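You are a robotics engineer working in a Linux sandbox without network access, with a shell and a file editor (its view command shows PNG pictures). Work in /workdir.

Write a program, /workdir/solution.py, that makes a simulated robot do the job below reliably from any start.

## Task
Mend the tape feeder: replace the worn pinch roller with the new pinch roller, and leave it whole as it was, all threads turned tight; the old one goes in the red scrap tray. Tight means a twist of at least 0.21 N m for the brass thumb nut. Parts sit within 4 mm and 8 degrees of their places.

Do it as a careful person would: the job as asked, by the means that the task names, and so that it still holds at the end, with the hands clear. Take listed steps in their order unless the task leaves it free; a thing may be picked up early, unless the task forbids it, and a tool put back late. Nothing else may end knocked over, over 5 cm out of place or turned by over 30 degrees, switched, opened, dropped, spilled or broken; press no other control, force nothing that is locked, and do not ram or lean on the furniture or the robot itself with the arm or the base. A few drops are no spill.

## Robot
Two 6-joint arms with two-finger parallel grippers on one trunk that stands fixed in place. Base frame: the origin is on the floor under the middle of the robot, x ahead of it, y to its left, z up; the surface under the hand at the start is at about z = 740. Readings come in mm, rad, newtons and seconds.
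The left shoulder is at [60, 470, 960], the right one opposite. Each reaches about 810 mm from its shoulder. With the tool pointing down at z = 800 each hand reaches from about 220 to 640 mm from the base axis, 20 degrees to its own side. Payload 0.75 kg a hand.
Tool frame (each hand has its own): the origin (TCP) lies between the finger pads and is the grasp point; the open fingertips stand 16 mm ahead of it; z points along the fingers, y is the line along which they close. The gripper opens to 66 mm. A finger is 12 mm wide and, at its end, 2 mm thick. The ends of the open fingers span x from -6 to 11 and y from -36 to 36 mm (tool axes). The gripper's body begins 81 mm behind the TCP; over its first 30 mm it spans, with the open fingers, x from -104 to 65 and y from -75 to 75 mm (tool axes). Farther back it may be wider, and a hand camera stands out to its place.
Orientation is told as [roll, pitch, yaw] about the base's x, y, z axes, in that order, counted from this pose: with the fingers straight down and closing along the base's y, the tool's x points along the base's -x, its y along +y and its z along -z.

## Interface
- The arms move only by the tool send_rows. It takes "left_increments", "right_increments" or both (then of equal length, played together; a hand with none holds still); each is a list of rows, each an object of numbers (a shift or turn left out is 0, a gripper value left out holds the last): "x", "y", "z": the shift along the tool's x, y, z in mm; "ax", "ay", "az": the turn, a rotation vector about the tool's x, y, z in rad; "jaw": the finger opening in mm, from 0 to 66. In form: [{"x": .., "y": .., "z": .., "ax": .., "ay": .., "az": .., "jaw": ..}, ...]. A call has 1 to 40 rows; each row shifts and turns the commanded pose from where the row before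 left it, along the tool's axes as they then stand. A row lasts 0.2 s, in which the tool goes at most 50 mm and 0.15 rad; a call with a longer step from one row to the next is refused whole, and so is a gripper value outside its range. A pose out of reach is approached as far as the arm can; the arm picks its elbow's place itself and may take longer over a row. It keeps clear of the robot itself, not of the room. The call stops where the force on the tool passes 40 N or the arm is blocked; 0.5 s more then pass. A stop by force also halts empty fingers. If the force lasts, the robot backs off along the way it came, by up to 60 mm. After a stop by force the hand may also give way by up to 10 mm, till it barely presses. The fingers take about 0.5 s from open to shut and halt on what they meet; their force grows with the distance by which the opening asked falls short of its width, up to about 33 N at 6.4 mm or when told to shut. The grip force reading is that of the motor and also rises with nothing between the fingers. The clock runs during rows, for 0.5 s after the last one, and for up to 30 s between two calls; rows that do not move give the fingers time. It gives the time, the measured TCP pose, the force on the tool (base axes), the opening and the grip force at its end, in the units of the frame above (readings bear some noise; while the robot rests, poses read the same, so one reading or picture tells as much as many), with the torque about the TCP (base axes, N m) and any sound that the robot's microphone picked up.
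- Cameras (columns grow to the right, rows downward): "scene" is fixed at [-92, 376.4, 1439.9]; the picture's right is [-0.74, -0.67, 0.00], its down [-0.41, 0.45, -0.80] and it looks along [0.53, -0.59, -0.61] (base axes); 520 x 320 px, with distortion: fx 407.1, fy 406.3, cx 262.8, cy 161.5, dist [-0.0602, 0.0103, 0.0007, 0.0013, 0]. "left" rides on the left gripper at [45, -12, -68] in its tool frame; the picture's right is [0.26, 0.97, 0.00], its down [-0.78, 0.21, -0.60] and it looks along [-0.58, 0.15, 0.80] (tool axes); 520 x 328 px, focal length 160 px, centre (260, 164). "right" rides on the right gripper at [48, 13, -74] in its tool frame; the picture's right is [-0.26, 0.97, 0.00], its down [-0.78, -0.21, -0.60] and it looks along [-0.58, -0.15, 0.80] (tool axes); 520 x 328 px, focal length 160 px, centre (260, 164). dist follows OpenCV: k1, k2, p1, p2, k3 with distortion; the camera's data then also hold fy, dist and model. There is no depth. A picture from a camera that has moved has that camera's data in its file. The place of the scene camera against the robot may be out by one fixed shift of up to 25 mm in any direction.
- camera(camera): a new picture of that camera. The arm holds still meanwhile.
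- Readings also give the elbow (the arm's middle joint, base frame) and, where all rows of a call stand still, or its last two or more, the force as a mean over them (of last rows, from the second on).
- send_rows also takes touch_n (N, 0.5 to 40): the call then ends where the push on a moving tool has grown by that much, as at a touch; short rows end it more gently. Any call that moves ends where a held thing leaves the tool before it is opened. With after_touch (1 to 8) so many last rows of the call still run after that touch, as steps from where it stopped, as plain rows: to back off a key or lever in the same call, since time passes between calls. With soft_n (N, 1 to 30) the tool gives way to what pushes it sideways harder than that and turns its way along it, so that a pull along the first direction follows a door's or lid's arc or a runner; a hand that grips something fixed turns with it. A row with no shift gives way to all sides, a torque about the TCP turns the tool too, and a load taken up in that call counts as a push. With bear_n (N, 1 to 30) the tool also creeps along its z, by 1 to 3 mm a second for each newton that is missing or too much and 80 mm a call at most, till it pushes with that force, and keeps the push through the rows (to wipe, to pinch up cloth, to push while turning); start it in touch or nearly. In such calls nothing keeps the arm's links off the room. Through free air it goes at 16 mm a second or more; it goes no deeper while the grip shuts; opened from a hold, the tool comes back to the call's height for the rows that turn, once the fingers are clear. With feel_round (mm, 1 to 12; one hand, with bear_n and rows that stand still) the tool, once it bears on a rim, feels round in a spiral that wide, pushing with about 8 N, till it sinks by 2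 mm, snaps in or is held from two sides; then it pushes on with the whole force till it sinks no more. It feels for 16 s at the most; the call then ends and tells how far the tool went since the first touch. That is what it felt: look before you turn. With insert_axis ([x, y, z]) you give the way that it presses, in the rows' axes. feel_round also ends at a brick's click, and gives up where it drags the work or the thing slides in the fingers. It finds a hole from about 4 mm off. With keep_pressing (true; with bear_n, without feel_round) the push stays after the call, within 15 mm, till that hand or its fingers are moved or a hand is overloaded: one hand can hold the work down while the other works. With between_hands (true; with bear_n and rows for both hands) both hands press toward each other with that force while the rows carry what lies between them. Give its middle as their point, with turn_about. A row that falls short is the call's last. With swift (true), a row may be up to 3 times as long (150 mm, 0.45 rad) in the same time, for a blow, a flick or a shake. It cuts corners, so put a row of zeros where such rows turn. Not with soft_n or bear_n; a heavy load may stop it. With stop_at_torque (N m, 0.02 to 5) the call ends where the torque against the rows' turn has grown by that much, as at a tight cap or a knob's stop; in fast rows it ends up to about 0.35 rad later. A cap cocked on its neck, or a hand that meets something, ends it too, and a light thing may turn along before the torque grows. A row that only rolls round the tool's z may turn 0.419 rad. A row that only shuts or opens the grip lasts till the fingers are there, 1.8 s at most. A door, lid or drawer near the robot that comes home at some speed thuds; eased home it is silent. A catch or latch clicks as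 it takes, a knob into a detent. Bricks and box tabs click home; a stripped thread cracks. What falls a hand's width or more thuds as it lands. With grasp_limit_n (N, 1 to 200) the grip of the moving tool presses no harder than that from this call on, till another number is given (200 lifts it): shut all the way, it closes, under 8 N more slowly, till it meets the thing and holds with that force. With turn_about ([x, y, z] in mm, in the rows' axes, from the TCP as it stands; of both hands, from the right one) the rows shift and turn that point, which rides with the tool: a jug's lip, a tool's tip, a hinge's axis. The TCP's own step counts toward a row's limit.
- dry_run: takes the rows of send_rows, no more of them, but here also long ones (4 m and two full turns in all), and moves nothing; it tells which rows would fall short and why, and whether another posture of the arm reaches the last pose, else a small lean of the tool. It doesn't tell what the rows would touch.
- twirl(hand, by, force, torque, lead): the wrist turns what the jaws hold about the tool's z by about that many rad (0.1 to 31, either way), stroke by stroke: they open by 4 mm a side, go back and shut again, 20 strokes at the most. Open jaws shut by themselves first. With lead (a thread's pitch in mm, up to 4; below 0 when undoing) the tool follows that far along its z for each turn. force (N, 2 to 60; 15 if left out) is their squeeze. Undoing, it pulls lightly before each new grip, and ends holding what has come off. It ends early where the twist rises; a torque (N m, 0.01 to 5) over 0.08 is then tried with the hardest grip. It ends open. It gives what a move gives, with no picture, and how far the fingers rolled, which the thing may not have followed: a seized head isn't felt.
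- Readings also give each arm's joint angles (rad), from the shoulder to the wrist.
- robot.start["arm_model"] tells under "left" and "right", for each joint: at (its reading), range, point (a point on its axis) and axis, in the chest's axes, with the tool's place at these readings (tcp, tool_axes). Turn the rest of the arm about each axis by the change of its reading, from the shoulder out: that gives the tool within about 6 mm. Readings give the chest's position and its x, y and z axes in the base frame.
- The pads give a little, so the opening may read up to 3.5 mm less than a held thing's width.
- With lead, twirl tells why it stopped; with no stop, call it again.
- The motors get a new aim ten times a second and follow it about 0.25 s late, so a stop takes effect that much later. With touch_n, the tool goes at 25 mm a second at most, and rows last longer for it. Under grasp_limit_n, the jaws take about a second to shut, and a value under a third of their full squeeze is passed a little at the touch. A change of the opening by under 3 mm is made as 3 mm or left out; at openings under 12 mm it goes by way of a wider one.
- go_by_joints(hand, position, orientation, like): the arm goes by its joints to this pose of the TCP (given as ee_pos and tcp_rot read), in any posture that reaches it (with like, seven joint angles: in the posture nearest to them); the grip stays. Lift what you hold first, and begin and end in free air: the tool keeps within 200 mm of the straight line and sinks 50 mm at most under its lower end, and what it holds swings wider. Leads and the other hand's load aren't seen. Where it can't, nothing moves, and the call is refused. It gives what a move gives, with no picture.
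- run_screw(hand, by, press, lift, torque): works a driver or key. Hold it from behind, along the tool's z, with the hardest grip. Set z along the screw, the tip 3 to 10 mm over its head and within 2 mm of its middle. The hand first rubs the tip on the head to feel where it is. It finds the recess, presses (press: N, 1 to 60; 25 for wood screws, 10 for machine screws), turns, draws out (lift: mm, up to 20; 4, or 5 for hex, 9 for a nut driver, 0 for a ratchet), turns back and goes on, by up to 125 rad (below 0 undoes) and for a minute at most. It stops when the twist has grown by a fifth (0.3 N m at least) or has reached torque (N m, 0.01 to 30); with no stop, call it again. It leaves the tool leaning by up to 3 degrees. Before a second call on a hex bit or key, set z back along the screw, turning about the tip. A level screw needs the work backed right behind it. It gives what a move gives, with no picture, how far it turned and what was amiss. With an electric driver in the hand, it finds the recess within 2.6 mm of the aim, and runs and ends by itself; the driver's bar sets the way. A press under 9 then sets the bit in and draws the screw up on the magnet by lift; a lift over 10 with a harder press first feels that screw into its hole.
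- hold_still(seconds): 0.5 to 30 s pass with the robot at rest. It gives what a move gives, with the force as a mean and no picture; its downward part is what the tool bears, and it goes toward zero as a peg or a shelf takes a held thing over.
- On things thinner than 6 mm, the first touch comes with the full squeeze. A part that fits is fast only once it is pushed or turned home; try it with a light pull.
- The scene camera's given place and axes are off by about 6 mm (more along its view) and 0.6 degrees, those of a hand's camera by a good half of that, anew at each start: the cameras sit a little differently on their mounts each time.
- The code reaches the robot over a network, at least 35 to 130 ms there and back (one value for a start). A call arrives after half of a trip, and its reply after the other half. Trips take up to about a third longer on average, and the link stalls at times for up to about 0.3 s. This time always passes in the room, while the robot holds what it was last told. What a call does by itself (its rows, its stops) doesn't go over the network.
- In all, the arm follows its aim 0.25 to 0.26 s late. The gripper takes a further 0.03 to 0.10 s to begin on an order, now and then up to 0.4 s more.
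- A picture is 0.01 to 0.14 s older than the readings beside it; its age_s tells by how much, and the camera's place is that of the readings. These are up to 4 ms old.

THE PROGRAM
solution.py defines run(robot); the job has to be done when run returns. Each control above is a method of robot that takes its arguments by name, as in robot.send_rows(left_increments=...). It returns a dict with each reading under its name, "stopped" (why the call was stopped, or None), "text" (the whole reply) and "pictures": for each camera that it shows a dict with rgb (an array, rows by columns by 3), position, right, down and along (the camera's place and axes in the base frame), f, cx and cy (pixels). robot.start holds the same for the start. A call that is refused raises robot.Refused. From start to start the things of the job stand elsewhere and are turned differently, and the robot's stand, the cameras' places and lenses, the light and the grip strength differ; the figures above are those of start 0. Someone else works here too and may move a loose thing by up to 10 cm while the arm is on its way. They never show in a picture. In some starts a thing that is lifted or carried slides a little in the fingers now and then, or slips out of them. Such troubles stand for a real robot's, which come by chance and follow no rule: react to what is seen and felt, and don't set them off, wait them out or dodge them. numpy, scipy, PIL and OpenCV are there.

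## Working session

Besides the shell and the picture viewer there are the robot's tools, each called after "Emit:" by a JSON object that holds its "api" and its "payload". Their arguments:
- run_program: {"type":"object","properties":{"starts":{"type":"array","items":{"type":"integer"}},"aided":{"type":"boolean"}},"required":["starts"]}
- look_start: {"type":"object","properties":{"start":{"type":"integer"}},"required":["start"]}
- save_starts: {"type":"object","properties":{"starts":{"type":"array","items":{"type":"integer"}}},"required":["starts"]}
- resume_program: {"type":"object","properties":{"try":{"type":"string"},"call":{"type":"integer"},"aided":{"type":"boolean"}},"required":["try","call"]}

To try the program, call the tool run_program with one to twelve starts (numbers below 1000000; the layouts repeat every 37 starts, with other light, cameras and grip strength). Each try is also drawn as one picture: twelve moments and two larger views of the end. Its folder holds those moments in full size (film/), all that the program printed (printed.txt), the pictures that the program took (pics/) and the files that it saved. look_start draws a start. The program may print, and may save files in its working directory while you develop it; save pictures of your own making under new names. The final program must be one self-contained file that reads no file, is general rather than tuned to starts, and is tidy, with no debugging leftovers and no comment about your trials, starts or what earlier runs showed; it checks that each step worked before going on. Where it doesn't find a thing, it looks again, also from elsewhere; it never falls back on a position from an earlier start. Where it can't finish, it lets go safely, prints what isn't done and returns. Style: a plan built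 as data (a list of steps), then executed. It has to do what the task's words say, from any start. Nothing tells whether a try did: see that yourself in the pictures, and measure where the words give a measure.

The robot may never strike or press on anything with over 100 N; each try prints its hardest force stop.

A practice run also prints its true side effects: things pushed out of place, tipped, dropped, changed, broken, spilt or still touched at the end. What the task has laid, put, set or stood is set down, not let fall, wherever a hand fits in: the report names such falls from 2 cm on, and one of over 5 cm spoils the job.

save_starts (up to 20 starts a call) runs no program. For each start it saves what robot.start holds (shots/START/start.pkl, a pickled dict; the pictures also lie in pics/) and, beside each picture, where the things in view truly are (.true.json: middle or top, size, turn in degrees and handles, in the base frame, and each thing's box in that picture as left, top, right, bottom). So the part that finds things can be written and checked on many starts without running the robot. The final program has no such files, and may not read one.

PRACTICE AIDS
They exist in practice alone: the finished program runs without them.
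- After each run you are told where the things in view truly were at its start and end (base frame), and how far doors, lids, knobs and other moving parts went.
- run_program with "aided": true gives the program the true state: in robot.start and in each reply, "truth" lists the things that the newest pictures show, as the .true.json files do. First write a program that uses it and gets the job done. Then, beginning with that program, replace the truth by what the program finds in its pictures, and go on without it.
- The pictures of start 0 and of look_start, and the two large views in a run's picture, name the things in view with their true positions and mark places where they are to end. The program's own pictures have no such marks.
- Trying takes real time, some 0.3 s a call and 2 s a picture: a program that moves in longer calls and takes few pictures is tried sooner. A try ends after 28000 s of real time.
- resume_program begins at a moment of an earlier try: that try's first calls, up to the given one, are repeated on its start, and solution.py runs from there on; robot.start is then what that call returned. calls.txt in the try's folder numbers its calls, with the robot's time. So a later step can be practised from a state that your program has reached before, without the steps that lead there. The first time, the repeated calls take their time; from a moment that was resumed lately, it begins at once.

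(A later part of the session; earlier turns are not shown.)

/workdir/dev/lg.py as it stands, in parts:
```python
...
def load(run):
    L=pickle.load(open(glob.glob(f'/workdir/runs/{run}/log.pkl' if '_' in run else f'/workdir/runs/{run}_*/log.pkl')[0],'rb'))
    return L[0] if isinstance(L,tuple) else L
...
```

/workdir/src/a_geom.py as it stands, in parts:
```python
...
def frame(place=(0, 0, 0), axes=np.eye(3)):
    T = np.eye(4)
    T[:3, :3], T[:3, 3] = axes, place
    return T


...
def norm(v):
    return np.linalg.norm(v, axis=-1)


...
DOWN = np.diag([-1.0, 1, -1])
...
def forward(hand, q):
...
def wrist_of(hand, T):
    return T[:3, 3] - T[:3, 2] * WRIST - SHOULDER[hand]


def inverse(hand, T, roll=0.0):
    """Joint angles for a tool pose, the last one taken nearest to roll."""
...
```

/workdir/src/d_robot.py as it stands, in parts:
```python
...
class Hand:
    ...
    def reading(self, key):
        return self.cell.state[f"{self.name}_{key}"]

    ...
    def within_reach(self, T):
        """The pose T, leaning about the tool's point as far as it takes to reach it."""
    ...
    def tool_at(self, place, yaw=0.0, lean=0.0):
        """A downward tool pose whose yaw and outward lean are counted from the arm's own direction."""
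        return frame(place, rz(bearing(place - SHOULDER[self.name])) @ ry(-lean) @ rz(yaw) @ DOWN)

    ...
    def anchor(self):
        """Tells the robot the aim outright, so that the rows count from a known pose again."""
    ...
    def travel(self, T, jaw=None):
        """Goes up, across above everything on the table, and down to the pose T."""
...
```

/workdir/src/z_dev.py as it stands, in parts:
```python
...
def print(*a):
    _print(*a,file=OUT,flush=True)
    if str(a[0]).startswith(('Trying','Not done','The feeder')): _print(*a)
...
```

```bash
cd /workdir; grep -v "call " runs/017_start8/out.txt | sed 's/ aim .*//' | sed -n '1,200p' | awk 'NR<80 || NR>79' | sed -E 's/ +/ /g' | cut -c1-120 | head -175
```

```text
 travel r t 2.6 inF [ 430.5 -117.7 159.8] miss [ 0.5 2.3 -0.2] [-0.2 -0.1 0.1] lag [ -7 -13 16 3 -13 -9] q6 0.00 F [0.8,
at [ 0.8 0.6 1.2 -0. 1.3 -0. ] 527.9268673864682
anchored lag [ -1.4 -15.9 1.6 1.6 -5.2 2. ] q [ 1.4 15.9 -1.6 -1.6 5.2 -2. ]
zero lag [ -1.4 -15.9 1.6 1.6 -5.2 2. ] q [ 1.4 15.9 -1.6 -1.6 5.2 -2. ]
zero lag [ -1.4 -15.9 0.6 1.6 -5.2 2. ] q [ 1.4 15.9 -0.6 -1.6 5.2 -2. ]
zero lag [ -1.4 -15.9 0.6 1.6 -3.2 2. ] q [ 1.4 15.9 -0.6 -1.6 3.2 -2. ]
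zero lag [ -1.4 -15.9 0.6 1.6 -3.2 2. ] q [ 1.4 15.9 -0.6 -1.6 3.2 -2. ]
zero lag [ -1.4 -15.9 0.6 1.6 -3.2 2. ] q [ 1.4 15.9 -0.6 -1.6 3.2 -2. ]
zero lag [ -1.4 -15.9 0.6 0.6 -3.2 2. ] q [ 1.4 15.9 -0.6 -0.6 3.2 -2. ]
zero lag [ -1.4 -15.9 -1.4 0.6 -3.2 2. ] q [ 1.4 15.9 1.4 -0.6 3.2 -2. ]
zero lag [ -1.4 -15.9 -1.4 0.6 -3.2 2. ] q [ 1.4 15.9 1.4 -0.6 3.2 -2. ]
zero lag [ -1.4 -15.9 -1.4 0.6 -3.2 2. ] q [ 1.4 15.9 1.4 -0.6 3.2 -2. ]
zero lag [ -1.4 -15.9 -1.4 0.6 -3.2 2. ] q [ 1.4 15.9 1.4 -0.6 3.2 -2. ]
zero lag [ -1.4 -15.9 -1.4 0.6 -3.2 2. ] q [ 1.4 15.9 1.4 -0.6 3.2 -2. ]
zero lag [ -1.4 -15.9 -1.4 0.6 -3.2 2. ] q [ 1.4 15.9 1.4 -0.6 3.2 -2. ]
j5+ lag [ -1.4 -15.9 -1.4 0.6 -0.2 2. ] q [ 1.4 15.9 1.4 -0.6 3.2 -2. ]
j5+ lag [ -1.4 -15.9 -3.4 0.6 -1.2 2. ] q [ 1.4 15.9 3.4 -0.6 7.2 -2. ]
j5+ lag [ -1.4 -15.9 -3.4 0.6 -0.2 2. ] q [ 1.4 15.9 3.4 -0.6 9.2 -2. ]
j5+ lag [ -1.4 -15.9 -3.4 0.6 2.8 2. ] q [ 1.4 15.9 3.4 -0.6 9.2 -2. ]
j5+ lag [ -1.4 -15.9 -3.4 0.6 0.8 2. ] q [ 1.4 15.9 3.4 -0.6 14.2 -2. ]
j5+ lag [ -1.4 -15.9 -3.4 0.6 0.8 2. ] q [ 1.4 15.9 3.4 -0.6 17.2 -2. ]
j5+ lag [ -1.4 -15.9 -3.4 0.6 3.8 2. ] q [ 1.4 15.9 3.4 -0.6 17.2 -2. ]
j5+ lag [ 0.6 -15.9 -3.4 0.6 -0.2 2. ] q [-0.6 15.9 3.4 -0.6 24.2 -2. ]
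j5+ lag [ -1.4 -17.9 -3.4 0.6 2.8 2. ] q [ 1.4 17.9 3.4 -0.6 24.2 -2. ]
j5+ lag [ 0.6 -17.9 -1.4 0.6 -3.2 2. ] q [-0.6 17.9 1.4 -0.6 33.2 -2. ]
j5+ lag [ 0.6 -17.9 0.6 0.6 -2.2 2. ] q [-0.6 17.9 -0.6 -0.6 35.2 -2. ]
j5+ lag [ 0.6 -17.9 -5.4 0.6 2.8 2. ] q [-0.6 17.9 5.4 -0.6 33.2 -2. ]
j5+ lag [ -1.4 -17.9 -5.4 0.6 5.8 2. ] q [ 1.4 17.9 5.4 -0.6 33.2 -2. ]
j5+ lag [ 0.6 -17.9 -5.4 0.6 -0.2 2. ] q [-0.6 17.9 5.4 -0.6 42.2 -2. ]
j5+ lag [ -1.4 -17.9 -5.4 0.6 2.8 2. ] q [ 1.4 17.9 5.4 -0.6 42.2 -2. ]
j5+ lag [ -1.4 -17.9 -5.4 0.6 5.8 2. ] q [ 1.4 17.9 5.4 -0.6 42.2 -2. ]
j5- lag [ 0.6 -17.9 -5.4 0.6 2.8 2. ] q [-0.6 17.9 5.4 -0.6 42.2 -2. ]
j5- lag [ 0.6 -17.9 -5.4 0.6 -0.2 2. ] q [-0.6 17.9 5.4 -0.6 42.2 -2. ]
j5- lag [ 0.6 -17.9 -5.4 0.6 -3.2 2. ] q [-0.6 17.9 5.4 -0.6 42.2 -2. ]
j5- lag [ 0.6 -17.9 -6.4 0.6 0.8 2. ] q [-0.6 17.9 6.4 -0.6 35.2 -2. ]
j5- lag [ 0.6 -17.9 -6.4 0.6 -2.2 2. ] q [-0.6 17.9 6.4 -0.6 35.2 -2. ]
j5- lag [ 0.6 -17.9 -6.4 0.6 -5.2 2. ] q [-0.6 17.9 6.4 -0.6 35.2 -2. ]
j5- lag [ 0.6 -17.9 -6.4 0.6 -3.2 2. ] q [-0.6 17.9 6.4 -0.6 30.2 -2. ]
j5- lag [ 0.6 -17.9 -5.4 0.6 -6.2 2. ] q [-0.6 17.9 5.4 -0.6 30.2 -2. ]
j5- lag [ 0.6 -17.9 -5.4 0.6 -0.2 2. ] q [-0.6 17.9 5.4 -0.6 21.2 -2. ]
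j5- lag [ 0.6 -17.9 -5.4 0.6 -3.2 2. ] q [-0.6 17.9 5.4 -0.6 21.2 -2. ]
j5- lag [ 0.6 -17.9 -5.4 0.6 -1.2 2. ] q [-0.6 17.9 5.4 -0.6 16.2 -2. ]
j5- lag [ 0.6 -17.9 -5.4 0.6 -4.2 2. ] q [-0.6 17.9 5.4 -0.6 16.2 -2. ]
j5- lag [ 0.6 -17.9 -5.4 0.6 -5.2 2. ] q [-0.6 17.9 5.4 -0.6 14.2 -2. ]
j5- lag [ 0.6 -17.9 -3.4 0.6 -3.2 2. ] q [-0.6 17.9 3.4 -0.6 9.2 -2. ]
j5- lag [ 0.6 -17.9 -3.4 0.6 -6.2 2. ] q [-0.6 17.9 3.4 -0.6 9.2 -2. ]
j5- lag [ 0.6 -17.9 -3.4 0.6 -5.2 2. ] q [-0.6 17.9 3.4 -0.6 5.2 -2. ]
j3+ lag [ 0.6 -18.9 -0.4 0.6 -3.2 2. ] q [-0.6 18.9 3.4 -0.6 3.2 -2. ]
j3+ lag [ 0.6 -18.9 2.6 1.6 -3.2 2. ] q [-0.6 18.9 3.4 -1.6 3.2 -2. ]
j3+ lag [ -1.4 -18.9 2.6 1.6 -0.2 2. ] q [ 1.4 18.9 6.4 -1.6 0.2 -2. ]
j3+ lag [ -1.4 -18.9 5.6 1.6 -0.2 2. ] q [ 1.4 18.9 6.4 -1.6 0.2 -2. ]
j3+ lag [ -1.4 -18.9 4.6 1.6 -0.2 2. ] q [ 1.4 18.9 10.4 -1.6 0.2 -2. ]
j3+ lag [ -1.4 -18.9 7.6 1.6 -2.2 2. ] q [ 1.4 18.9 10.4 -1.6 2.2 -2. ]
j3+ lag [ -1.4 -18.9 0.6 1.6 -0.2 2. ] q [ 1.4 18.9 20.4 -1.6 0.2 -2. ]
j3+ lag [ -1.4 -18.9 -0.4 1.6 3.8 2. ] q [ 1.4 18.9 24.4 -1.6 -3.8 -2. ]
j3+ lag [ -1.4 -18.9 2.6 1.6 -3.2 2. ] q [ 1.4 18.9 24.4 -1.6 3.2 -2. ]
j3+ lag [ -1.4 -18.9 0.6 1.6 -0.2 2. ] q [ 1.4 18.9 29.4 -1.6 0.2 -2. ]
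j3+ lag [ -1.4 -18.9 -1.4 1.6 3.8 2. ] q [ 1.4 18.9 34.4 -1.6 -3.8 -2. ]
j3+ lag [ 0.6 -18.9 1.6 1.6 -3.2 2. ] q [-0.6 18.9 34.4 -1.6 3.2 -2. ]
j3+ lag [ -1.4 -18.9 0.6 1.6 -3.2 2. ] q [ 1.4 18.9 38.4 -1.6 3.2 -2. ]
j3+ lag [ 0.6 -18.9 3.6 0.6 -2.2 2. ] q [-0.6 18.9 38.4 -0.6 2.2 -2. ]
j3+ lag [ 0.6 -18.9 3.6 0.6 -2.2 4. ] q [-0.6 18.9 41.4 -0.6 2.2 -4. ]
j3+ lag [ 0.6 -18.9 6.6 0.6 -3.2 4. ] q [-0.6 18.9 41.4 -0.6 3.2 -4. ]
j3- lag [ 0.6 -18.9 3.6 0.6 -3.2 4. ] q [-0.6 18.9 41.4 -0.6 3.2 -4. ]
j3- lag [ 0.6 -18.9 3.6 0.6 -9.2 4. ] q [-0.6 18.9 38.4 -0.6 9.2 -4. ]
j3- lag [ 0.6 -18.9 0.6 0.6 -2.2 4. ] q [-0.6 18.9 38.4 -0.6 2.2 -4. ]
j3- lag [ 0.6 -18.9 -2.4 0.6 -2.2 4. ] q [-0.6 18.9 38.4 -0.6 2.2 -4. ]
j3- lag [ 0.6 -18.9 -1.4 0.6 -3.2 4. ] q [-0.6 18.9 34.4 -0.6 3.2 -4. ]
j3- lag [ 0.6 -20.9 2.6 0.6 -9.2 4. ] q [-0.6 20.9 27.4 -0.6 9.2 -4. ]
j3- lag [ 0.6 -20.9 -0.4 1.6 -3.2 4. ] q [-0.6 20.9 27.4 -1.6 3.2 -4. ]
j3- lag [ 0.6 -20.9 -3.4 1.6 -3.2 4. ] q [-0.6 20.9 27.4 -1.6 3.2 -4. ]
j3- lag [ 0.6 -20.9 -1.4 1.6 -5.2 4. ] q [-0.6 20.9 22.4 -1.6 5.2 -4. ]
j3- lag [ 0.6 -20.9 -2.4 1.6 -3.2 4. ] q [-0.6 20.9 20.4 -1.6 3.2 -4. ]
j3- lag [ 0.6 -20.9 -5.4 1.6 -3.2 4. ] q [-0.6 20.9 20.4 -1.6 3.2 -4. ]
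j3- lag [ 0.6 -20.9 -8.4 1.6 -3.2 4. ] q [-0.6 20.9 20.4 -1.6 3.2 -4. ]
j3- lag [ 0.6 -20.9 -10.4 1.6 -3.2 4. ] q [-0.6 20.9 19.4 -1.6 3.2 -4. ]
j3- lag [ 0.6 -20.9 -7.4 1.6 -3.2 4. ] q [-0.6 20.9 13.4 -1.6 3.2 -4. ]
j3- lag [ 0.6 -20.9 -2.4 1.6 -5.2 4. ] q [-0.6 20.9 5.4 -1.6 5.2 -4. ]
j3- lag [ 0.6 -20.9 -5.4 1.6 -5.2 4. ] q [-0.6 20.9 5.4 -1.6 5.2 -4. ]
there and back lag [ -4.4 -48.9 -8.4 -4.4 -5.2 -3. ] q [ 4.4 48.9 8.4 4.4 5.2 3. ]
there and back lag [ -1.4 -43.9 -10.4 -6.4 -10.2 -3. ] q [ 1.4 43.9 10.4 6.4 10.2 3. ]
there and back lag [ -2.4 -41.9 -15.4 -3.4 -9.2 -2. ] q [ 2.4 41.9 15.4 3.4 9.2 2. ]
there and back lag [ -1.4 -39.9 -19.4 1.6 -5.2 -3. ] q [ 1.4 39.9 19.4 -1.6 5.2 3. ]
there and back lag [ 2.6 -46.9 -3.4 -3.4 -12.2 4. ] q [-2.6 46.9 3.4 3.4 12.2 -4. ]
there and back lag [ 0.6 -46.9 -6.4 -1.4 -9.2 -2. ] q [-0.6 46.9 6.4 1.4 9.2 2. ]
there and back lag [ -6.4 -43.9 -13.4 -1.4 -3.2 -7. ] q [ 6.4 43.9 13.4 1.4 3.2 7. ]
there and back lag [ -4.4 -50.9 0.6 1.6 -12.2 -5. ] q [ 4.4 50.9 -0.6 -1.6 12.2 5. ]
there and back lag [ 0.6 -52.9 10.6 -4.4 -23.2 0. ] q [ -0.6 52.9 -10.6 4.4 23.2 0. ]
there and back lag [ -4.4 -43.9 -12.4 1.6 -9.2 -5. ] q [ 4.4 43.9 12.4 -1.6 9.2 5. ]
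there and back lag [ 0.6 -46.9 -13.4 -4.4 -5.2 4. ] q [-0.6 46.9 13.4 4.4 5.2 -4. ]
there and back lag [ 2.6 -36.9 -26.4 -1.4 -7.2 0. ] q [-2.6 36.9 26.4 1.4 7.2 0. ]
there and back lag [ -4.4 -50.9 -12.4 0.6 -2.2 -5. ] q [ 4.4 50.9 12.4 -0.6 2.2 5. ]
there and back lag [ -1.4 -52.9 -3.4 1.6 -10.2 -2. ] q [ 1.4 52.9 3.4 -1.6 10.2 2. ]
anchored there and back lag [ 4.6 -50.9 -13.4 -4.4 -0.2 5. ] q [-4.6 50.9 13.4 4.4 0.2 -5. ]
anchored there and back lag [ -2.4 -46.9 -12.4 0.6 -3.2 -2. ] q [ 2.4 46.9 12.4 -0.6 3.2 2. ]
anchored there and back lag [ -8.4 -48.9 -5.4 -6.4 -10.2 -10. ] q [ 8.4 48.9 5.4 6.4 10.2 10. ]
anchored there and back lag [ 2.6 -45.9 -15.4 -1.4 -5.2 4. ] q [-2.6 45.9 15.4 1.4 5.2 -4. ]
anchored there and back lag [ 0.6 -45.9 -8.4 0.6 -7.2 -2. ] q [-0.6 45.9 8.4 -0.6 7.2 2. ]
there and anchor lag [ -2.4 -48.9 -10.4 -3.4 -10.2 -7. ] q [ 2.4 48.9 10.4 3.4 10.2 7. ]
there and anchor lag [ -2.4 -48.9 -10.4 0.6 -9.2 -2. ] q [ 2.4 48.9 10.4 -0.6 9.2 2. ]
there and anchor lag [ -2.4 -48.9 -8.4 -3.4 -9.2 -2. ] q [ 2.4 48.9 8.4 3.4 9.2 2. ]
there and anchor lag [ -1.4 -48.9 -10.4 -6.4 -9.2 2. ] q [ 1.4 48.9 10.4 6.4 9.2 -2. ]
there and anchor lag [ -2.4 -46.9 -12.4 -4.4 -7.2 2. ] q [ 2.4 46.9 12.4 4.4 7.2 -2. ]
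 travel r t 123.1 inF [ 557. -191. 157.7] miss [-3. -1. -2.3] [-0.5 0.3 -0.3] lag [ -6 4 -39 2 12 -2] q6 0.01 F [-13.0, 
at [ 0.5 0.9 0.6 -0. 1.6 0. ] 590.7968585707187
anchored lag [ -2.5 -14.7 -3.5 2. -5.1 -2. ] q [ 2.5 14.7 3.5 -2. 5.1 2. ]
zero lag [ -2.5 -14.7 -3.5 2. -6.1 -2. ] q [ 2.5 14.7 3.5 -2. 6.1 2. ]
zero lag [ -2.5 -14.7 -2.5 2. -6.1 -2. ] q [ 2.5 14.7 2.5 -2. 6.1 2. ]
zero lag [ -2.5 -14.7 -2.5 2. -6.1 -2. ] q [ 2.5 14.7 2.5 -2. 6.1 2. ]
zero lag [ -2.5 -14.7 -2.5 2. -6.1 -2. ] q [ 2.5 14.7 2.5 -2. 6.1 2. ]
zero lag [ -2.5 -14.7 -0.5 2. -6.1 0. ] q [ 2.5 14.7 0.5 -2. 6.1 0. ]
zero lag [ -2.5 -15.7 -0.5 2. -6.1 0. ] q [ 2.5 15.7 0.5 -2. 6.1 0. ]
zero lag [ -2.5 -15.7 -0.5 2. -6.1 0. ] q [ 2.5 15.7 0.5 -2. 6.1 0. ]
zero lag [ -2.5 -15.7 -0.5 2. -6.1 0. ] q [ 2.5 15.7 0.5 -2. 6.1 0. ]
zero lag [ -2.5 -15.7 -0.5 2. -6.1 0. ] q [ 2.5 15.7 0.5 -2. 6.1 0. ]
zero lag [ -2.5 -15.7 1.5 2. -6.1 0. ] q [ 2.5 15.7 -1.5 -2. 6.1 0. ]
zero lag [ -2.5 -15.7 1.5 2. -6.1 0. ] q [ 2.5 15.7 -1.5 -2. 6.1 0. ]
zero lag [ -2.5 -15.7 1.5 2. -6.1 0. ] q [ 2.5 15.7 -1.5 -2. 6.1 0. ]
j5+ lag [ -0.5 -17.7 1.5 2. -5.1 0. ] q [ 0.5 17.7 -1.5 -2. 8.1 0. ]
j5+ lag [ -0.5 -17.7 1.5 2. -2.1 0. ] q [ 0.5 17.7 -1.5 -2. 8.1 0. ]
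j5+ lag [ -0.5 -17.7 -3.5 0. 0.9 0. ] q [ 0.5 17.7 3.5 0. 8.1 0. ]
j5+ lag [ -0.5 -17.7 -3.5 0. 3.9 0. ] q [ 0.5 17.7 3.5 0. 8.1 0. ]
j5+ lag [ -0.5 -17.7 -8.5 0. 6.9 0. ] q [ 0.5 17.7 8.5 0. 8.1 0. ]
j5+ lag [ -0.5 -17.7 -5.5 0. 2.9 0. ] q [ 0.5 17.7 5.5 0. 15.1 0. ]
j5+ lag [ -0.5 -17.7 -5.5 0. 5.9 0. ] q [ 0.5 17.7 5.5 0. 15.1 0. ]
j5+ lag [ -0.5 -17.7 -8.5 0. 1.9 0. ] q [ 0.5 17.7 8.5 0. 22.1 0. ]
j5+ lag [ -0.5 -19.7 -7.5 0. 2.9 0. ] q [ 0.5 19.7 7.5 0. 24.1 0. ]
j5+ lag [ -0.5 -17.7 -5.5 0. 0.9 0. ] q [ 0.5 17.7 5.5 0. 29.1 0. ]
j5+ lag [ -0.5 -19.7 -5.5 0. 3.9 0. ] q [ 0.5 19.7 5.5 0. 29.1 0. ]
j5+ lag [ -0.5 -17.7 -7.5 0. 3.9 0. ] q [ 0.5 17.7 7.5 0. 32.1 0. ]
j5+ lag [ -0.5 -17.7 -7.5 0. 4.9 0. ] q [ 0.5 17.7 7.5 0. 34.1 0. ]
j5+ lag [ -0.5 -19.7 -5.5 0. 5.9 0. ] q [ 0.5 19.7 5.5 0. 36.1 0. ]
j5+ lag [ -0.5 -17.7 -7.5 0. 6.9 0. ] q [ 0.5 17.7 7.5 0. 38.1 0. ]
j5+ lag [ -0.5 -19.7 -5.5 0. 6.9 0. ] q [ 0.5 19.7 5.5 0. 41.1 0. ]
j5- lag [ -0.5 -19.7 -5.5 0. 3.9 0. ] q [ 0.5 19.7 5.5 0. 41.1 0. ]
j5- lag [ -0.5 -17.7 1.5 0. -4.1 0. ] q [ 0.5 17.7 -1.5 0. 46.1 0. ]
j5- lag [ -0.5 -17.7 3.5 0. -7.1 0. ] q [ 0.5 17.7 -3.5 0. 46.1 0. ]
j5- lag [ -0.5 -19.7 -3.5 0. -0.1 0. ] q [ 0.5 19.7 3.5 0. 36.1 0. ]
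j5- lag [ -0.5 -19.7 -5.5 0. -3.1 0. ] q [ 0.5 19.7 5.5 0. 36.1 0. ]
j5- lag [ -0.5 -19.7 -3.5 0. -4.1 0. ] q [ 0.5 19.7 3.5 0. 34.1 0. ]
j5- lag [ -0.5 -19.7 10.5 0. -12.1 0. ] q [ 0.5 19.7 -10.5 0. 39.1 0. ]
j5- lag [ -0.5 -19.7 8.5 0. -14.1 0. ] q [ 0.5 19.7 -8.5 0. 38.1 0. ]
j5- lag [ -0.5 -21.7 -10.5 0. 2.9 0. ] q [ 0.5 21.7 10.5 0. 18.1 0. ]
j5- lag [ -0.5 -21.7 -7.5 0. -0.1 0. ] q [ 0.5 21.7 7.5 0. 18.1 0. ]
j5- lag [ -0.5 -21.7 -7.5 0. -3.1 0. ] q [ 0.5 21.7 7.5 0. 18.1 0. ]
j5- lag [ -0.5 -22.7 -24.5 2. 10.9 0. ] q [ 0.5 22.7 24.5 -2. 1.1 0. ]
j5- lag [ -0.5 -21.7 -24.5 2. 7.9 0. ] q [ 0.5 21.7 24.5 -2. 1.1 0. ]
j5- lag [ -0.5 -21.7 -12.5 0. 0.9 0. ] q [ 0.5 21.7 12.5 0. 5.1 0. ]
j5- lag [ -0.5 -21.7 -15.5 0. -0.1 0. ] q [ 0.5 21.7 15.5 0. 3.1 0. ]
j5- lag [ -0.5 -21.7 -2.5 0. -6.1 0. ] q [ 0.5 21.7 2.5 0. 6.1 0. ]
j3+ lag [ -0.5 -21.7 0.5 0. -5.1 0. ] q [ 0.5 21.7 2.5 0. 5.1 0. ]
j3+ lag [ -0.5 -19.7 0.5 0. -5.1 0. ] q [ 0.5 19.7 5.5 0. 5.1 0. ]
j3+ lag [ -0.5 -21.7 0.5 0. -1.1 0. ] q [ 0.5 21.7 8.5 0. 1.1 0. ]
j3+ lag [ -0.5 -21.7 1.5 0. -1.1 0. ] q [ 0.5 21.7 10.5 0. 1.1 0. ]
j3+ lag [ -0.5 -22.7 -2.5 0. -1.1 0. ] q [ 0.5 22.7 17.5 0. 1.1 0. ]
j3+ lag [ -0.5 -22.7 -11.5 0. 5.9 0. ] q [ 0.5 22.7 29.5 0. -5.9 0. ]
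j3+ lag [ -0.5 -22.7 -14.5 0. 5.9 0. ] q [ 0.5 22.7 35.5 0. -5.9 0. ]
j3+ lag [ -0.5 -22.7 -9.5 0. 1.9 0. ] q [ 0.5 22.7 33.5 0. -1.9 0. ]
j3+ lag [ -0.5 -22.7 -4.5 0. 0.9 0. ] q [ 0.5 22.7 31.5 0. -0.9 0. ]
j3+ lag [ -0.5 -22.7 -1.5 0. 0.9 0. ] q [ 0.5 22.7 31.5 0. -0.9 0. ]
j3+ lag [ -0.5 -22.7 -0.5 0. -3.1 0. ] q [ 0.5 22.7 33.5 0. 3.1 0. ]
j3+ lag [ -0.5 -24.7 -20.5 0. 7.9 0. ] q [ 0.5 24.7 56.5 0. -7.9 0. ]
j3+ lag [ -0.5 -24.7 -18.5 0. 8.9 0. ] q [ 0.5 24.7 57.5 0. -8.9 0. ]
j3+ lag [ -0.5 -22.7 -0.5 0. -5.1 0. ] q [ 0.5 22.7 42.5 0. 5.1 0. ]
j3+ lag [ -0.5 -22.7 -2.5 0. -3.1 0. ] q [ 0.5 22.7 47.5 0. 3.1 0. ]
j3+ lag [ -0.5 -24.7 -8.5 0. 1.9 0. ] q [ 0.5 24.7 56.5 0. -1.9 0. ]
j3- lag [ -0.5 -22.7 -12.5 0. 1.9 0. ] q [ 0.5 22.7 57.5 0. -1.9 0. ]
j3- lag [ -0.5 -22.7 -14.5 0. 0.9 0. ] q [ 0.5 22.7 56.5 0. -0.9 0. ]
j3- lag [ -0.5 -22.7 -4.5 0. -6.1 0. ] q [ 0.5 22.7 43.5 0. 6.1 0. ]
j3- lag [ -0.5 -22.7 -11.5 2. 1.9 0. ] q [ 0.5 22.7 47.5 -2. -1.9 0. ]
j3- lag [ -0.5 -22.7 -7.5 2. -1.1 0. ] q [ 0.5 22.7 40.5 -2. 1.1 0. ]
j3- lag [ -0.5 -21.7 3.5 2. -8.1 0. ] q [ 0.5 21.7 26.5 -2. 8.1 0. ]
j3- lag [ -0.5 -22.7 0.5 2. -8.1 0. ] q [ 0.5 22.7 26.5 -2. 8.1 0. ]
j3- lag [ -0.5 -21.7 -2.5 2. -8.1 0. ] q [ 0.5 21.7 26.5 -2. 8.1 0. ]
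j3- lag [ -0.5 -22.7 -17.5 0. 7.9 0. ] q [ 0.5 22.7 38.5 0. -7.9 0. ]
```

```bash
cd /workdir; grep "go_by" runs/017_start8/out.txt | head -3; cat > src/x1.py <<'E'

def experiment(cell):
    h=cell.hands['right']; np.set_printoptions(precision=0); t=[0]
    def rep(tag):
        q=np.delete(h.reading('joint angles'),2); print(tag,'lag',((h.aim-q)*1000),'q',((q-Q[0])*1000),'dt %.1f'%(cell.state['t']-t[0])); t[0]=cell.state['t']
    def go(a): h.aim=a.copy(); h.anchor()
    Q=[None]
    for place in ((560,-190,900),(430,-120,900)):
        T=h.tool_at(np.array(place,float)); h.travel(h.within_reach(T)); h.anchor(); Q[0]=h.aim.copy(); print('at',h.aim,norm(wrist_of('right',forward('right',h.aim)))); rep('anchored')
        for j,d in ((4,.003),(2,.003),(1,.006),(0,.002)):
            for k in range(10): go(h.aim+np.eye(6)[j]*d); rep('j%d+'%(j+1))
            for k in range(14): go(h.aim-np.eye(6)[j]*d); rep('j%d-'%(j+1))
        go(Q[0]); rep('home')
        for d in (.3,1,3): go(Q[0]+np.eye(6)[5]*d); rep('roll'); go(Q[0]); rep('home')
E
cd src && ./mk x1.py
```

```text
  [call 1 go_by_joints] None []
  [call 3 go_by_joints] None []
  [call 108 go_by_joints] None []
```

Emit:
{"api": "run_program", "payload": {"starts": [8], "aided": true}}

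```text
start 8: the program ran to its end; ended at 177 s after 211 calls; force stops 0; side effects: none; picture: runs/018_start8/film.png
truly, at the start (base frame, mm): tape feeder frame middle [441.0, 50.0, 794.0], turned -49.0 degrees; drive roller middle [441.0, 50.0, 772.0], turned -49.0 degrees; new pinch roller middle [327.0, 341.0, 758.0], turned -128.0 degrees; pressure bridge middle [441.0, 50.0, 826.0], turned -49.0 degrees; brass thumb nut middle [395.0, 102.0, 843.0], turned -49.0 degrees; brass thumb nut middle [487.0, -3.0, 843.0], turned -49.0 degrees; worn pinch roller middle [441.0, 50.0, 806.0], turned -49.0 degrees; red scrap tray top [465.0, -170.0, 744.0], turned -90.0 degrees; red scrap tray middle [465.0, -170.0, 760.0], turned -90.0 degrees; roller rest middle [475.0, 350.0, 755.0], turned -90.0 degrees; leaflet middle [687.0, -4.0, 873.0], turned -92.0 degrees; square sign block middle [305.0, -420.0, 755.0], turned -104.0 degrees; aluminium spacer middle [380.0, -420.0, 751.0], turned -85.0 degrees; cotton word block middle [460.0, -415.0, 755.0], turned -84.0 degrees
truly, at the end (base frame, mm): tape feeder frame middle [441.0, 50.0, 794.0], turned -49.0 degrees; drive roller middle [441.0, 50.0, 772.0], turned -49.0 degrees; new pinch roller middle [327.0, 341.0, 758.0], turned -128.0 degrees; pressure bridge middle [441.0, 50.0, 826.0], turned -49.0 degrees; brass thumb nut middle [395.0, 102.0, 843.0], turned -49.0 degrees; brass thumb nut middle [487.0, -3.0, 843.0], turned -49.0 degrees; worn pinch roller middle [441.0, 50.0, 806.0], turned -49.0 degrees; red scrap tray top [465.0, -170.0, 744.0], turned -90.0 degrees; red scrap tray middle [465.0, -170.0, 760.0], turned -90.0 degrees; leaflet middle [687.0, -4.0, 873.0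], turned -92.0 degrees; roller rest middle [475.0, 350.0, 755.0], turned -90.0 degrees; aluminium spacer middle [380.0, -420.0, 751.0], turned -85.0 degrees; square sign block middle [305.0, -420.0, 755.0], turned -104.0 degrees; wash tub block middle [455.0, -500.0, 755.0], turned -82.0 degrees; size letter block middle [305.0, -500.0, 755.0], turned -10.0 degrees
```

```bash
cd /workdir; grep "call " runs/018_start8/out.txt | cut -d']' -f2- | sort | uniq -c | head; grep -v "call " runs/018_start8/out.txt | sed -E 's/ +/ /g;s/\.( |\])/\1/g' | cut -c1-120 | head -108
```

```text
    209  None []
 travel r t 3.4 inF [ 562 -190 157] miss [ 2 -0 -3] [ 0 -1 -0] lag [ -2 -4 -25 3 14 -7] q6 0.00 F [-13.9, -7.3, -1.8] [0
at [ 1 1 1 -0 2 -0] 590.7968585707187
anchored lag [ -3 -13 -8 2 6 -3] q [ 3 13 8 -2 -6 3] dt 4.2
j5+ lag [ -3 -13 -8 2 9 -3] q [ 3 13 8 -2 -6 3] dt 0.7
j5+ lag [ -1 -13 -10 -1 5 -2] q [ 1 13 10 1 1 2] dt 0.8
j5+ lag [ -1 -15 -8 -1 7 -2] q [ 1 15 8 1 2 2] dt 0.8
j5+ lag [ -1 -16 -0 1 -6 -2] q [ 1 16 0 -1 18 2] dt 0.7
j5+ lag [ -1 -16 2 1 -3 -2] q [ 1 16 -2 -1 18 2] dt 0.8
j5+ lag [ -1 -18 -3 1 -0 -2] q [ 1 18 3 -1 18 2] dt 0.8
j5+ lag [ -1 -18 -5 1 5 -2] q [ 1 18 5 -1 16 2] dt 0.7
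j5+ lag [ -1 -18 -8 1 4 -2] q [ 1 18 8 -1 20 2] dt 0.8
j5+ lag [ -1 -18 -7 1 -0 -2] q [ 1 18 7 -1 27 2] dt 0.7
j5+ lag [ -1 -18 -5 1 3 -2] q [ 1 18 5 -1 27 2] dt 0.8
j5- lag [ -1 -18 -5 1 -0 -2] q [ 1 18 5 -1 27 2] dt 0.8
j5- lag [ -1 -18 -0 1 -6 -2] q [ 1 18 0 -1 30 2] dt 0.7
j5- lag [ -1 -18 -7 1 1 -2] q [ 1 18 7 -1 20 2] dt 0.8
j5- lag [ -1 -18 -7 1 -2 -2] q [ 1 18 7 -1 20 2] dt 0.7
j5- lag [ -1 -18 -3 1 -3 -2] q [ 1 18 3 -1 18 2] dt 0.8
j5- lag [ -1 -18 -3 1 -6 -2] q [ 1 18 3 -1 18 2] dt 0.8
j5- lag [ -1 -18 -3 1 -9 -2] q [ 1 18 3 -1 18 2] dt 0.7
j5- lag [ -1 -23 14 1 -14 -2] q [ 1 23 -14 -1 20 2] dt 0.8
j5- lag [ -1 -25 5 1 -5 -2] q [ 1 25 -5 -1 8 2] dt 0.7
j5- lag [ -1 -25 5 1 -8 -2] q [ 1 25 -5 -1 8 2] dt 0.8
j5- lag [ -1 -25 5 1 -9 -2] q [ 1 25 -5 -1 6 2] dt 0.8
j5- lag [ -1 -23 4 1 -12 -2] q [ 1 23 -4 -1 6 2] dt 0.7
j5- lag [ -1 -25 -5 2 3 -2] q [ 1 25 5 -2 -12 2] dt 0.8
j5- lag [ -1 -25 -7 2 -0 -2] q [ 1 25 7 -2 -12 2] dt 0.7
j3+ lag [ -1 -25 -2 2 -0 -2] q [ 1 25 5 -2 -12 2] dt 0.8
j3+ lag [ -1 -25 -9 2 7 -2] q [ 1 25 15 -2 -19 2] dt 0.8
j3+ lag [ -1 -25 -6 2 7 -2] q [ 1 25 15 -2 -19 2] dt 0.7
j3+ lag [ -1 -25 4 2 -6 -2] q [ 1 25 8 -2 -6 2] dt 0.8
j3+ lag [ -1 -25 8 2 -6 -2] q [ 1 25 7 -2 -6 2] dt 0.7
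j3+ lag [ -1 -27 -4 2 1 -2] q [ 1 27 22 -2 -13 2] dt 0.8
j3+ lag [ -1 -27 -3 2 3 -2] q [ 1 27 24 -2 -15 2] dt 0.8
j3+ lag [ -1 -27 -5 2 3 -2] q [ 1 27 29 -2 -15 2] dt 0.7
j3+ lag [ -1 -27 -9 2 5 -2] q [ 1 27 36 -2 -17 2] dt 0.8
j3+ lag [ -1 -25 -5 2 -0 -2] q [ 1 25 35 -2 -12 2] dt 0.7
j3- lag [ -1 -25 -8 2 -0 -2] q [ 1 25 35 -2 -12 2] dt 0.8
j3- lag [ -1 -25 3 2 -9 -2] q [ 1 25 21 -2 -3 2] dt 0.8
j3- lag [ -1 -25 13 2 -14 -2] q [ 1 25 8 -2 2 2] dt 0.7
j3- lag [ -1 -25 8 2 -6 -2] q [ 1 25 10 -2 -6 2] dt 0.8
j3- lag [ -1 -25 8 2 -9 -2] q [ 1 25 7 -2 -3 2] dt 0.8
j3- lag [ -1 -25 7 2 -7 -2] q [ 1 25 5 -2 -5 2] dt 0.7
j3- lag [ -1 -25 6 2 -9 -2] q [ 1 25 3 -2 -3 2] dt 0.8
j3- lag [ -1 -25 3 2 -7 -2] q [ 1 25 3 -2 -5 2] dt 0.7
j3- lag [ -1 -25 12 2 -13 -2] q [ 1 25 -9 -2 1 2] dt 0.8
j3- lag [ -1 -25 2 2 -7 -2] q [ 1 25 -2 -2 -5 2] dt 0.7
j3- lag [ -1 -23 9 2 -13 -2] q [ 1 23 -12 -2 1 2] dt 0.8
j3- lag [ -1 -25 5 2 -7 -2] q [ 1 25 -11 -2 -5 2] dt 0.7
j3- lag [ -1 -25 2 2 -7 -2] q [ 1 25 -11 -2 -5 2] dt 0.8
j3- lag [ -1 -23 13 2 -14 -2] q [ 1 23 -25 -2 2 2] dt 0.8
j2+ lag [ -1 -19 -1 2 -0 -2] q [ 1 25 -11 -2 -12 2] dt 0.8
j2+ lag [ -1 -13 -3 2 3 -2] q [ 1 25 -9 -2 -15 2] dt 0.7
j2+ lag [-1 -7 -7 -1 3 -2] q [ 1 25 -5 1 -15 2] dt 0.8
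j2+ lag [ -1 -5 -15 1 10 -2] q [ 1 29 3 -1 -22 2] dt 0.8
j2+ lag [ -1 -11 -10 1 5 -2] q [ 1 41 -2 -1 -17 2] dt 0.7
j2+ lag [ -1 -13 -5 1 -2 -2] q [ 1 49 -7 -1 -10 2] dt 0.8
j2+ lag [-1 -9 -8 1 5 -2] q [ 1 51 -4 -1 -17 2] dt 0.8
j2+ lag [ -1 -12 -3 2 -0 -2] q [ 1 60 -9 -2 -12 2] dt 0.8
j2+ lag [-1 -8 -7 1 1 -2] q [ 1 62 -5 -1 -13 2] dt 0.7
j2+ lag [ -1 -10 -8 1 3 -2] q [ 1 70 -4 -1 -15 2] dt 0.8
j2- lag [ -1 -18 6 2 -9 -2] q [ 1 72 -18 -2 -3 2] dt 0.8
j2- lag [ -1 -26 -0 2 -2 -2] q [ 1 74 -12 -2 -10 2] dt 0.7
j2- lag [ -1 -30 -0 2 -7 -2] q [ 1 72 -12 -2 -5 2] dt 0.8
j2- lag [ -1 -36 6 -1 -9 -2] q [ 1 72 -18 1 -3 2] dt 0.8
j2- lag [ -1 -44 -12 1 7 -2] q [ 1 74 0 -1 -19 2] dt 0.7
j2- lag [ -1 -48 -1 1 -4 -2] q [ 1 72 -11 -1 -8 2] dt 0.8
j2- lag [ -1 -54 -0 1 -6 -2] q [ 1 72 -12 -1 -6 2] dt 0.8
j2- lag [ -1 -53 2 2 -2 -2] q [ 1 65 -14 -2 -10 2] dt 0.8
j2- lag [ -1 -57 4 2 -9 -2] q [ 1 63 -16 -2 -3 2] dt 0.7
j2- lag [ -1 -56 2 1 -4 -2] q [ 1 56 -14 -1 -8 2] dt 0.8
j2- lag [ -1 -52 -3 2 -0 -2] q [ 1 46 -9 -2 -12 2] dt 0.8
j2- lag [ -1 -56 7 2 -11 -2] q [ 1 44 -19 -2 -1 2] dt 0.7
j2- lag [ -1 -52 -1 1 -0 -2] q [ 1 34 -11 -1 -12 2] dt 0.8
j2- lag [ -1 -56 -3 1 -4 -2] q [ 1 32 -9 -1 -8 2] dt 0.8
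j1+ lag [ 1 -56 7 1 -11 -2] q [ 1 32 -19 -1 -1 2] dt 0.8
j1+ lag [ 1 -56 9 1 -11 2] q [ 3 32 -21 -1 -1 -2] dt 0.8
j1+ lag [ 2 -56 9 1 -9 2] q [ 4 32 -21 -1 -3 -2] dt 0.7
j1+ lag [ 2 -56 7 1 -9 2] q [ 6 32 -19 -1 -3 -2] dt 0.8
j1+ lag [ 2 -56 4 1 -6 2] q [ 8 32 -16 -1 -6 -2] dt 0.8
j1+ lag [ 1 -54 4 1 -6 -2] q [ 11 30 -16 -1 -6 2] dt 0.7
j1+ lag [ 3 -54 4 1 -6 2] q [ 11 30 -16 -1 -6 -2] dt 0.8
j1+ lag [ 1 -54 4 1 -6 2] q [ 15 30 -16 -1 -6 -2] dt 0.7
j1+ lag [ 3 -54 4 1 -6 2] q [ 15 30 -16 -1 -6 -2] dt 0.8
j1+ lag [ 2 -53 4 1 -6 0] q [ 18 29 -16 -1 -6 0] dt 0.8
j1- lag [ 0 -53 2 1 -6 0] q [ 18 29 -14 -1 -6 0] dt 0.7
j1- lag [ -2 -53 2 1 -6 0] q [ 18 29 -14 -1 -6 0] dt 0.8
j1- lag [ -3 -51 -0 1 -4 2] q [ 17 27 -12 -1 -8 -2] dt 0.7
j1- lag [ -5 -51 -0 1 -4 2] q [ 17 27 -12 -1 -8 -2] dt 0.8
j1- lag [ -5 -51 2 1 -2 0] q [ 15 27 -14 -1 -10 0] dt 0.8
j1- lag [ -3 -49 -3 1 1 0] q [ 11 25 -9 -1 -13 0] dt 0.7
j1- lag [ -4 -49 -5 1 1 0] q [ 10 25 -7 -1 -13 0] dt 0.8
j1- lag [ -4 -49 -7 1 3 2] q [ 8 25 -5 -1 -15 -2] dt 0.7
j1- lag [ -4 -47 -7 1 3 4] q [ 6 23 -5 -1 -15 -4] dt 0.8
j1- lag [ -4 -47 -7 1 3 2] q [ 4 23 -5 -1 -15 -2] dt 0.7
j1- lag [ -5 -47 -7 1 5 2] q [ 3 23 -5 -1 -17 -2] dt 0.8
j1- lag [ -5 -47 -8 1 5 2] q [ 1 23 -4 -1 -17 -2] dt 0.8
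j1- lag [ -3 -44 4 1 -6 2] q [ -3 20 -16 -1 -6 -2] dt 0.7
j1- lag [ -2 -46 4 1 -7 2] q [ -6 22 -16 -1 -5 -2] dt 0.8
home lag [ 1 -23 2 1 -2 2] q [-1 23 -2 -1 2 -2] dt 0.8
roll lag [ 1 -23 -0 1 -2 4] q [ -1 23 0 -1 2 296] dt 1.0
home lag [ 1 -23 -5 1 3 -7] q [-1 23 5 -1 -3 7] dt 1.0
roll lag [ -1 -23 -14 2 10 5] q [ 1 23 14 -2 -10 995] dt 1.5
home lag [ -1 -23 -5 -1 1 -5] q [ 1 23 5 1 -1 5] dt 1.5
roll lag [ -1 -23 -8 1 3 5] q [ 1 23 8 -1 -3 2995] dt 2.9
home lag [ -1 -23 -5 1 -1 -5] q [ 1 23 5 -1 1 5] dt 3.0
 travel r t 91.0 inF [ 430 -122 161] miss [-0 -2 1] [ 0 -0 0] lag [ 5 -41 -8 3 0 1] q6 -0.01 F [8.5, 7.5, -0.4] [-0.09, 
at [ 1 1 1 0 1 -0] 527.9268673864681
```

```bash
cd /workdir/dev; cat > t8.py <<'E'
from lg import *
L=load('018_start8'); rows=[]
for i in range(3,100):
    k=L[i][1]; q=np.delete(L[i][2]['right_joint angles'],2); out=[]
    for dp,da in ((1e-9,1e-9),(1,1e-9),(1,1e-3),(.5,1e-3),(1,.01),(1e-9,.01),(1e-9,.005),(2,1e-3)):
        T=frame(np.round(np.array(k['position'])/dp)*dp,Rotation.from_euler('xyz',np.round(np.array(k['orientation'])/da)*da).as_matrix()@DOWN)
        out.append((inverse('right',T)-q)*1000)
    rows.append(out)
rows=np.array(rows); print(rows.std(0))
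k=np.array([[*L[i][1]['position'],*L[i][1]['orientation']] for i in range(3,100)])
np.set_printoptions(precision=3)
for i in range(72,97): print(k[i],rows[i,0].round(),rows[i,1].round())
E
python3 t8.py
```

```text
[[ 1.46 15.89  6.26  0.68  5.85  1.58]
 [ 1.52 15.76  7.49  0.68  6.24  1.65]
 [ 1.51 15.77  7.49  0.75  6.24  1.62]
 [ 1.48 16.07  6.76  0.75  5.99  1.58]
 [ 1.52 15.53  9.88  0.68  8.37  1.56]
 [ 1.46 15.72  9.27  0.68  8.17  1.52]
 [ 1.46 14.97  7.21  0.71  6.43  2.79]
 [ 1.91 16.83 10.76  0.75  7.7   1.85]]
[ 569.396 -187.055  924.905   -0.002   -0.072    0.513] [ -1. -56.  -3.   1.  -4.  -2.] [ -0. -58.   1.   1.  -6.  -2.]
[ 568.83  -186.037  924.905   -0.002   -0.072    0.515] [  1. -56.   7.   1. -11.  -2.] [  1. -54.   4.   1. -10.  -2.]
[ 568.261 -185.02   924.905   -0.002   -0.072    0.517] [  1. -56.   9.   1. -11.   2.] [  2. -57.  11.   1. -12.   2.]
[ 567.69  -184.004  924.905   -0.002   -0.072    0.519] [  2. -56.   9.   1.  -9.   2.] [  2. -54.   4.   1.  -7.   2.]
[ 567.117 -182.989  924.905   -0.002   -0.072    0.521] [  2. -56.   7.   1.  -9.   2.] [  3. -56.   8.   1.  -9.   2.]
[ 566.542 -181.975  924.905   -0.002   -0.072    0.523] [  2. -56.   4.   1.  -6.   2.] [  2. -53.  -3.   1.  -3.   2.]
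[ 565.965 -180.963  924.905   -0.002   -0.072    0.525] [  1. -54.   4.   1.  -6.  -2.] [  1. -54.   3.   1.  -6.  -2.]
[ 565.385 -179.951  924.905   -0.002   -0.072    0.527] [  3. -54.   4.   1.  -6.   2.] [  4. -56.   8.   1.  -8.   2.]
[ 564.804 -178.941  924.905   -0.002   -0.072    0.529] [  1. -54.   4.   1.  -6.   2.] [  1. -53.   1.   1.  -5.   2.]
[ 564.221 -177.932  924.905   -0.002   -0.072    0.531] [  3. -54.   4.   1.  -6.   2.] [  4. -55.   6.   1.  -7.   2.]
[ 563.636 -176.924  924.905   -0.002   -0.072    0.533] [  2. -53.   4.   1.  -6.  -0.] [  2. -51.  -1.   1.  -4.  -0.]
[ 564.221 -177.932  924.905   -0.002   -0.072    0.531] [  0. -53.   2.   1.  -6.  -0.] [  1. -54.   4.   1.  -7.   0.]
[ 564.804 -178.941  924.905   -0.002   -0.072    0.529] [ -2. -53.   2.   1.  -6.  -0.] [ -2. -52.  -1.   1.  -5.  -0.]
[ 565.385 -179.951  924.905   -0.002   -0.072    0.527] [ -3. -51.  -0.   1.  -4.   2.] [ -2. -53.   4.   1.  -6.   2.]
[ 565.965 -180.963  924.905   -0.002   -0.072    0.525] [ -5. -51.  -0.   1.  -4.   2.] [ -5. -51.  -1.   1.  -4.   2.]
[ 566.542 -181.975  924.905   -0.002   -0.072    0.523] [ -5. -51.   2.   1.  -2.  -0.] [ -5. -48.  -5.   1.   1.  -0.]
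[ 567.117 -182.989  924.905   -0.002   -0.072    0.521] [ -3. -49.  -3.   1.   1.  -0.] [ -2. -49.  -2.   1.   1.   0.]
[ 567.69  -184.004  924.905   -0.002   -0.072    0.519] [ -4. -49.  -5.   1.   1.  -0.] [ -4. -47. -10.   1.   3.  -0.]
[ 568.261 -185.02   924.905   -0.002   -0.072    0.517] [ -4. -49.  -7.   1.   3.   2.] [ -3. -50.  -5.   1.   2.   2.]
[ 568.83  -186.037  924.905   -0.002   -0.072    0.515] [ -4. -47.  -7.   1.   3.   4.] [ -4. -45. -10.   1.   4.   4.]
[ 569.396 -187.055  924.905   -0.002   -0.072    0.513] [ -4. -47.  -7.   1.   3.   2.] [ -3. -49.  -3.   1.   1.   2.]
[ 569.961 -188.074  924.905   -0.002   -0.072    0.511] [ -5. -47.  -7.   1.   5.   2.] [ -4. -46.  -9.   1.   6.   2.]
[ 570.524 -189.095  924.905   -0.002   -0.072    0.509] [ -5. -47.  -8.   1.   5.   2.] [ -5. -43. -16.   1.   9.   2.]
[ 571.085 -190.116  924.905   -0.002   -0.072    0.507] [ -3. -44.   4.   1.  -6.   2.] [ -2. -44.   3.   1.  -6.   2.]
[ 571.644 -191.139  924.905   -0.002   -0.072    0.505] [ -2. -46.   4.   1.  -7.   2.] [ -2. -43.  -3.   1.  -4.   2.]
```

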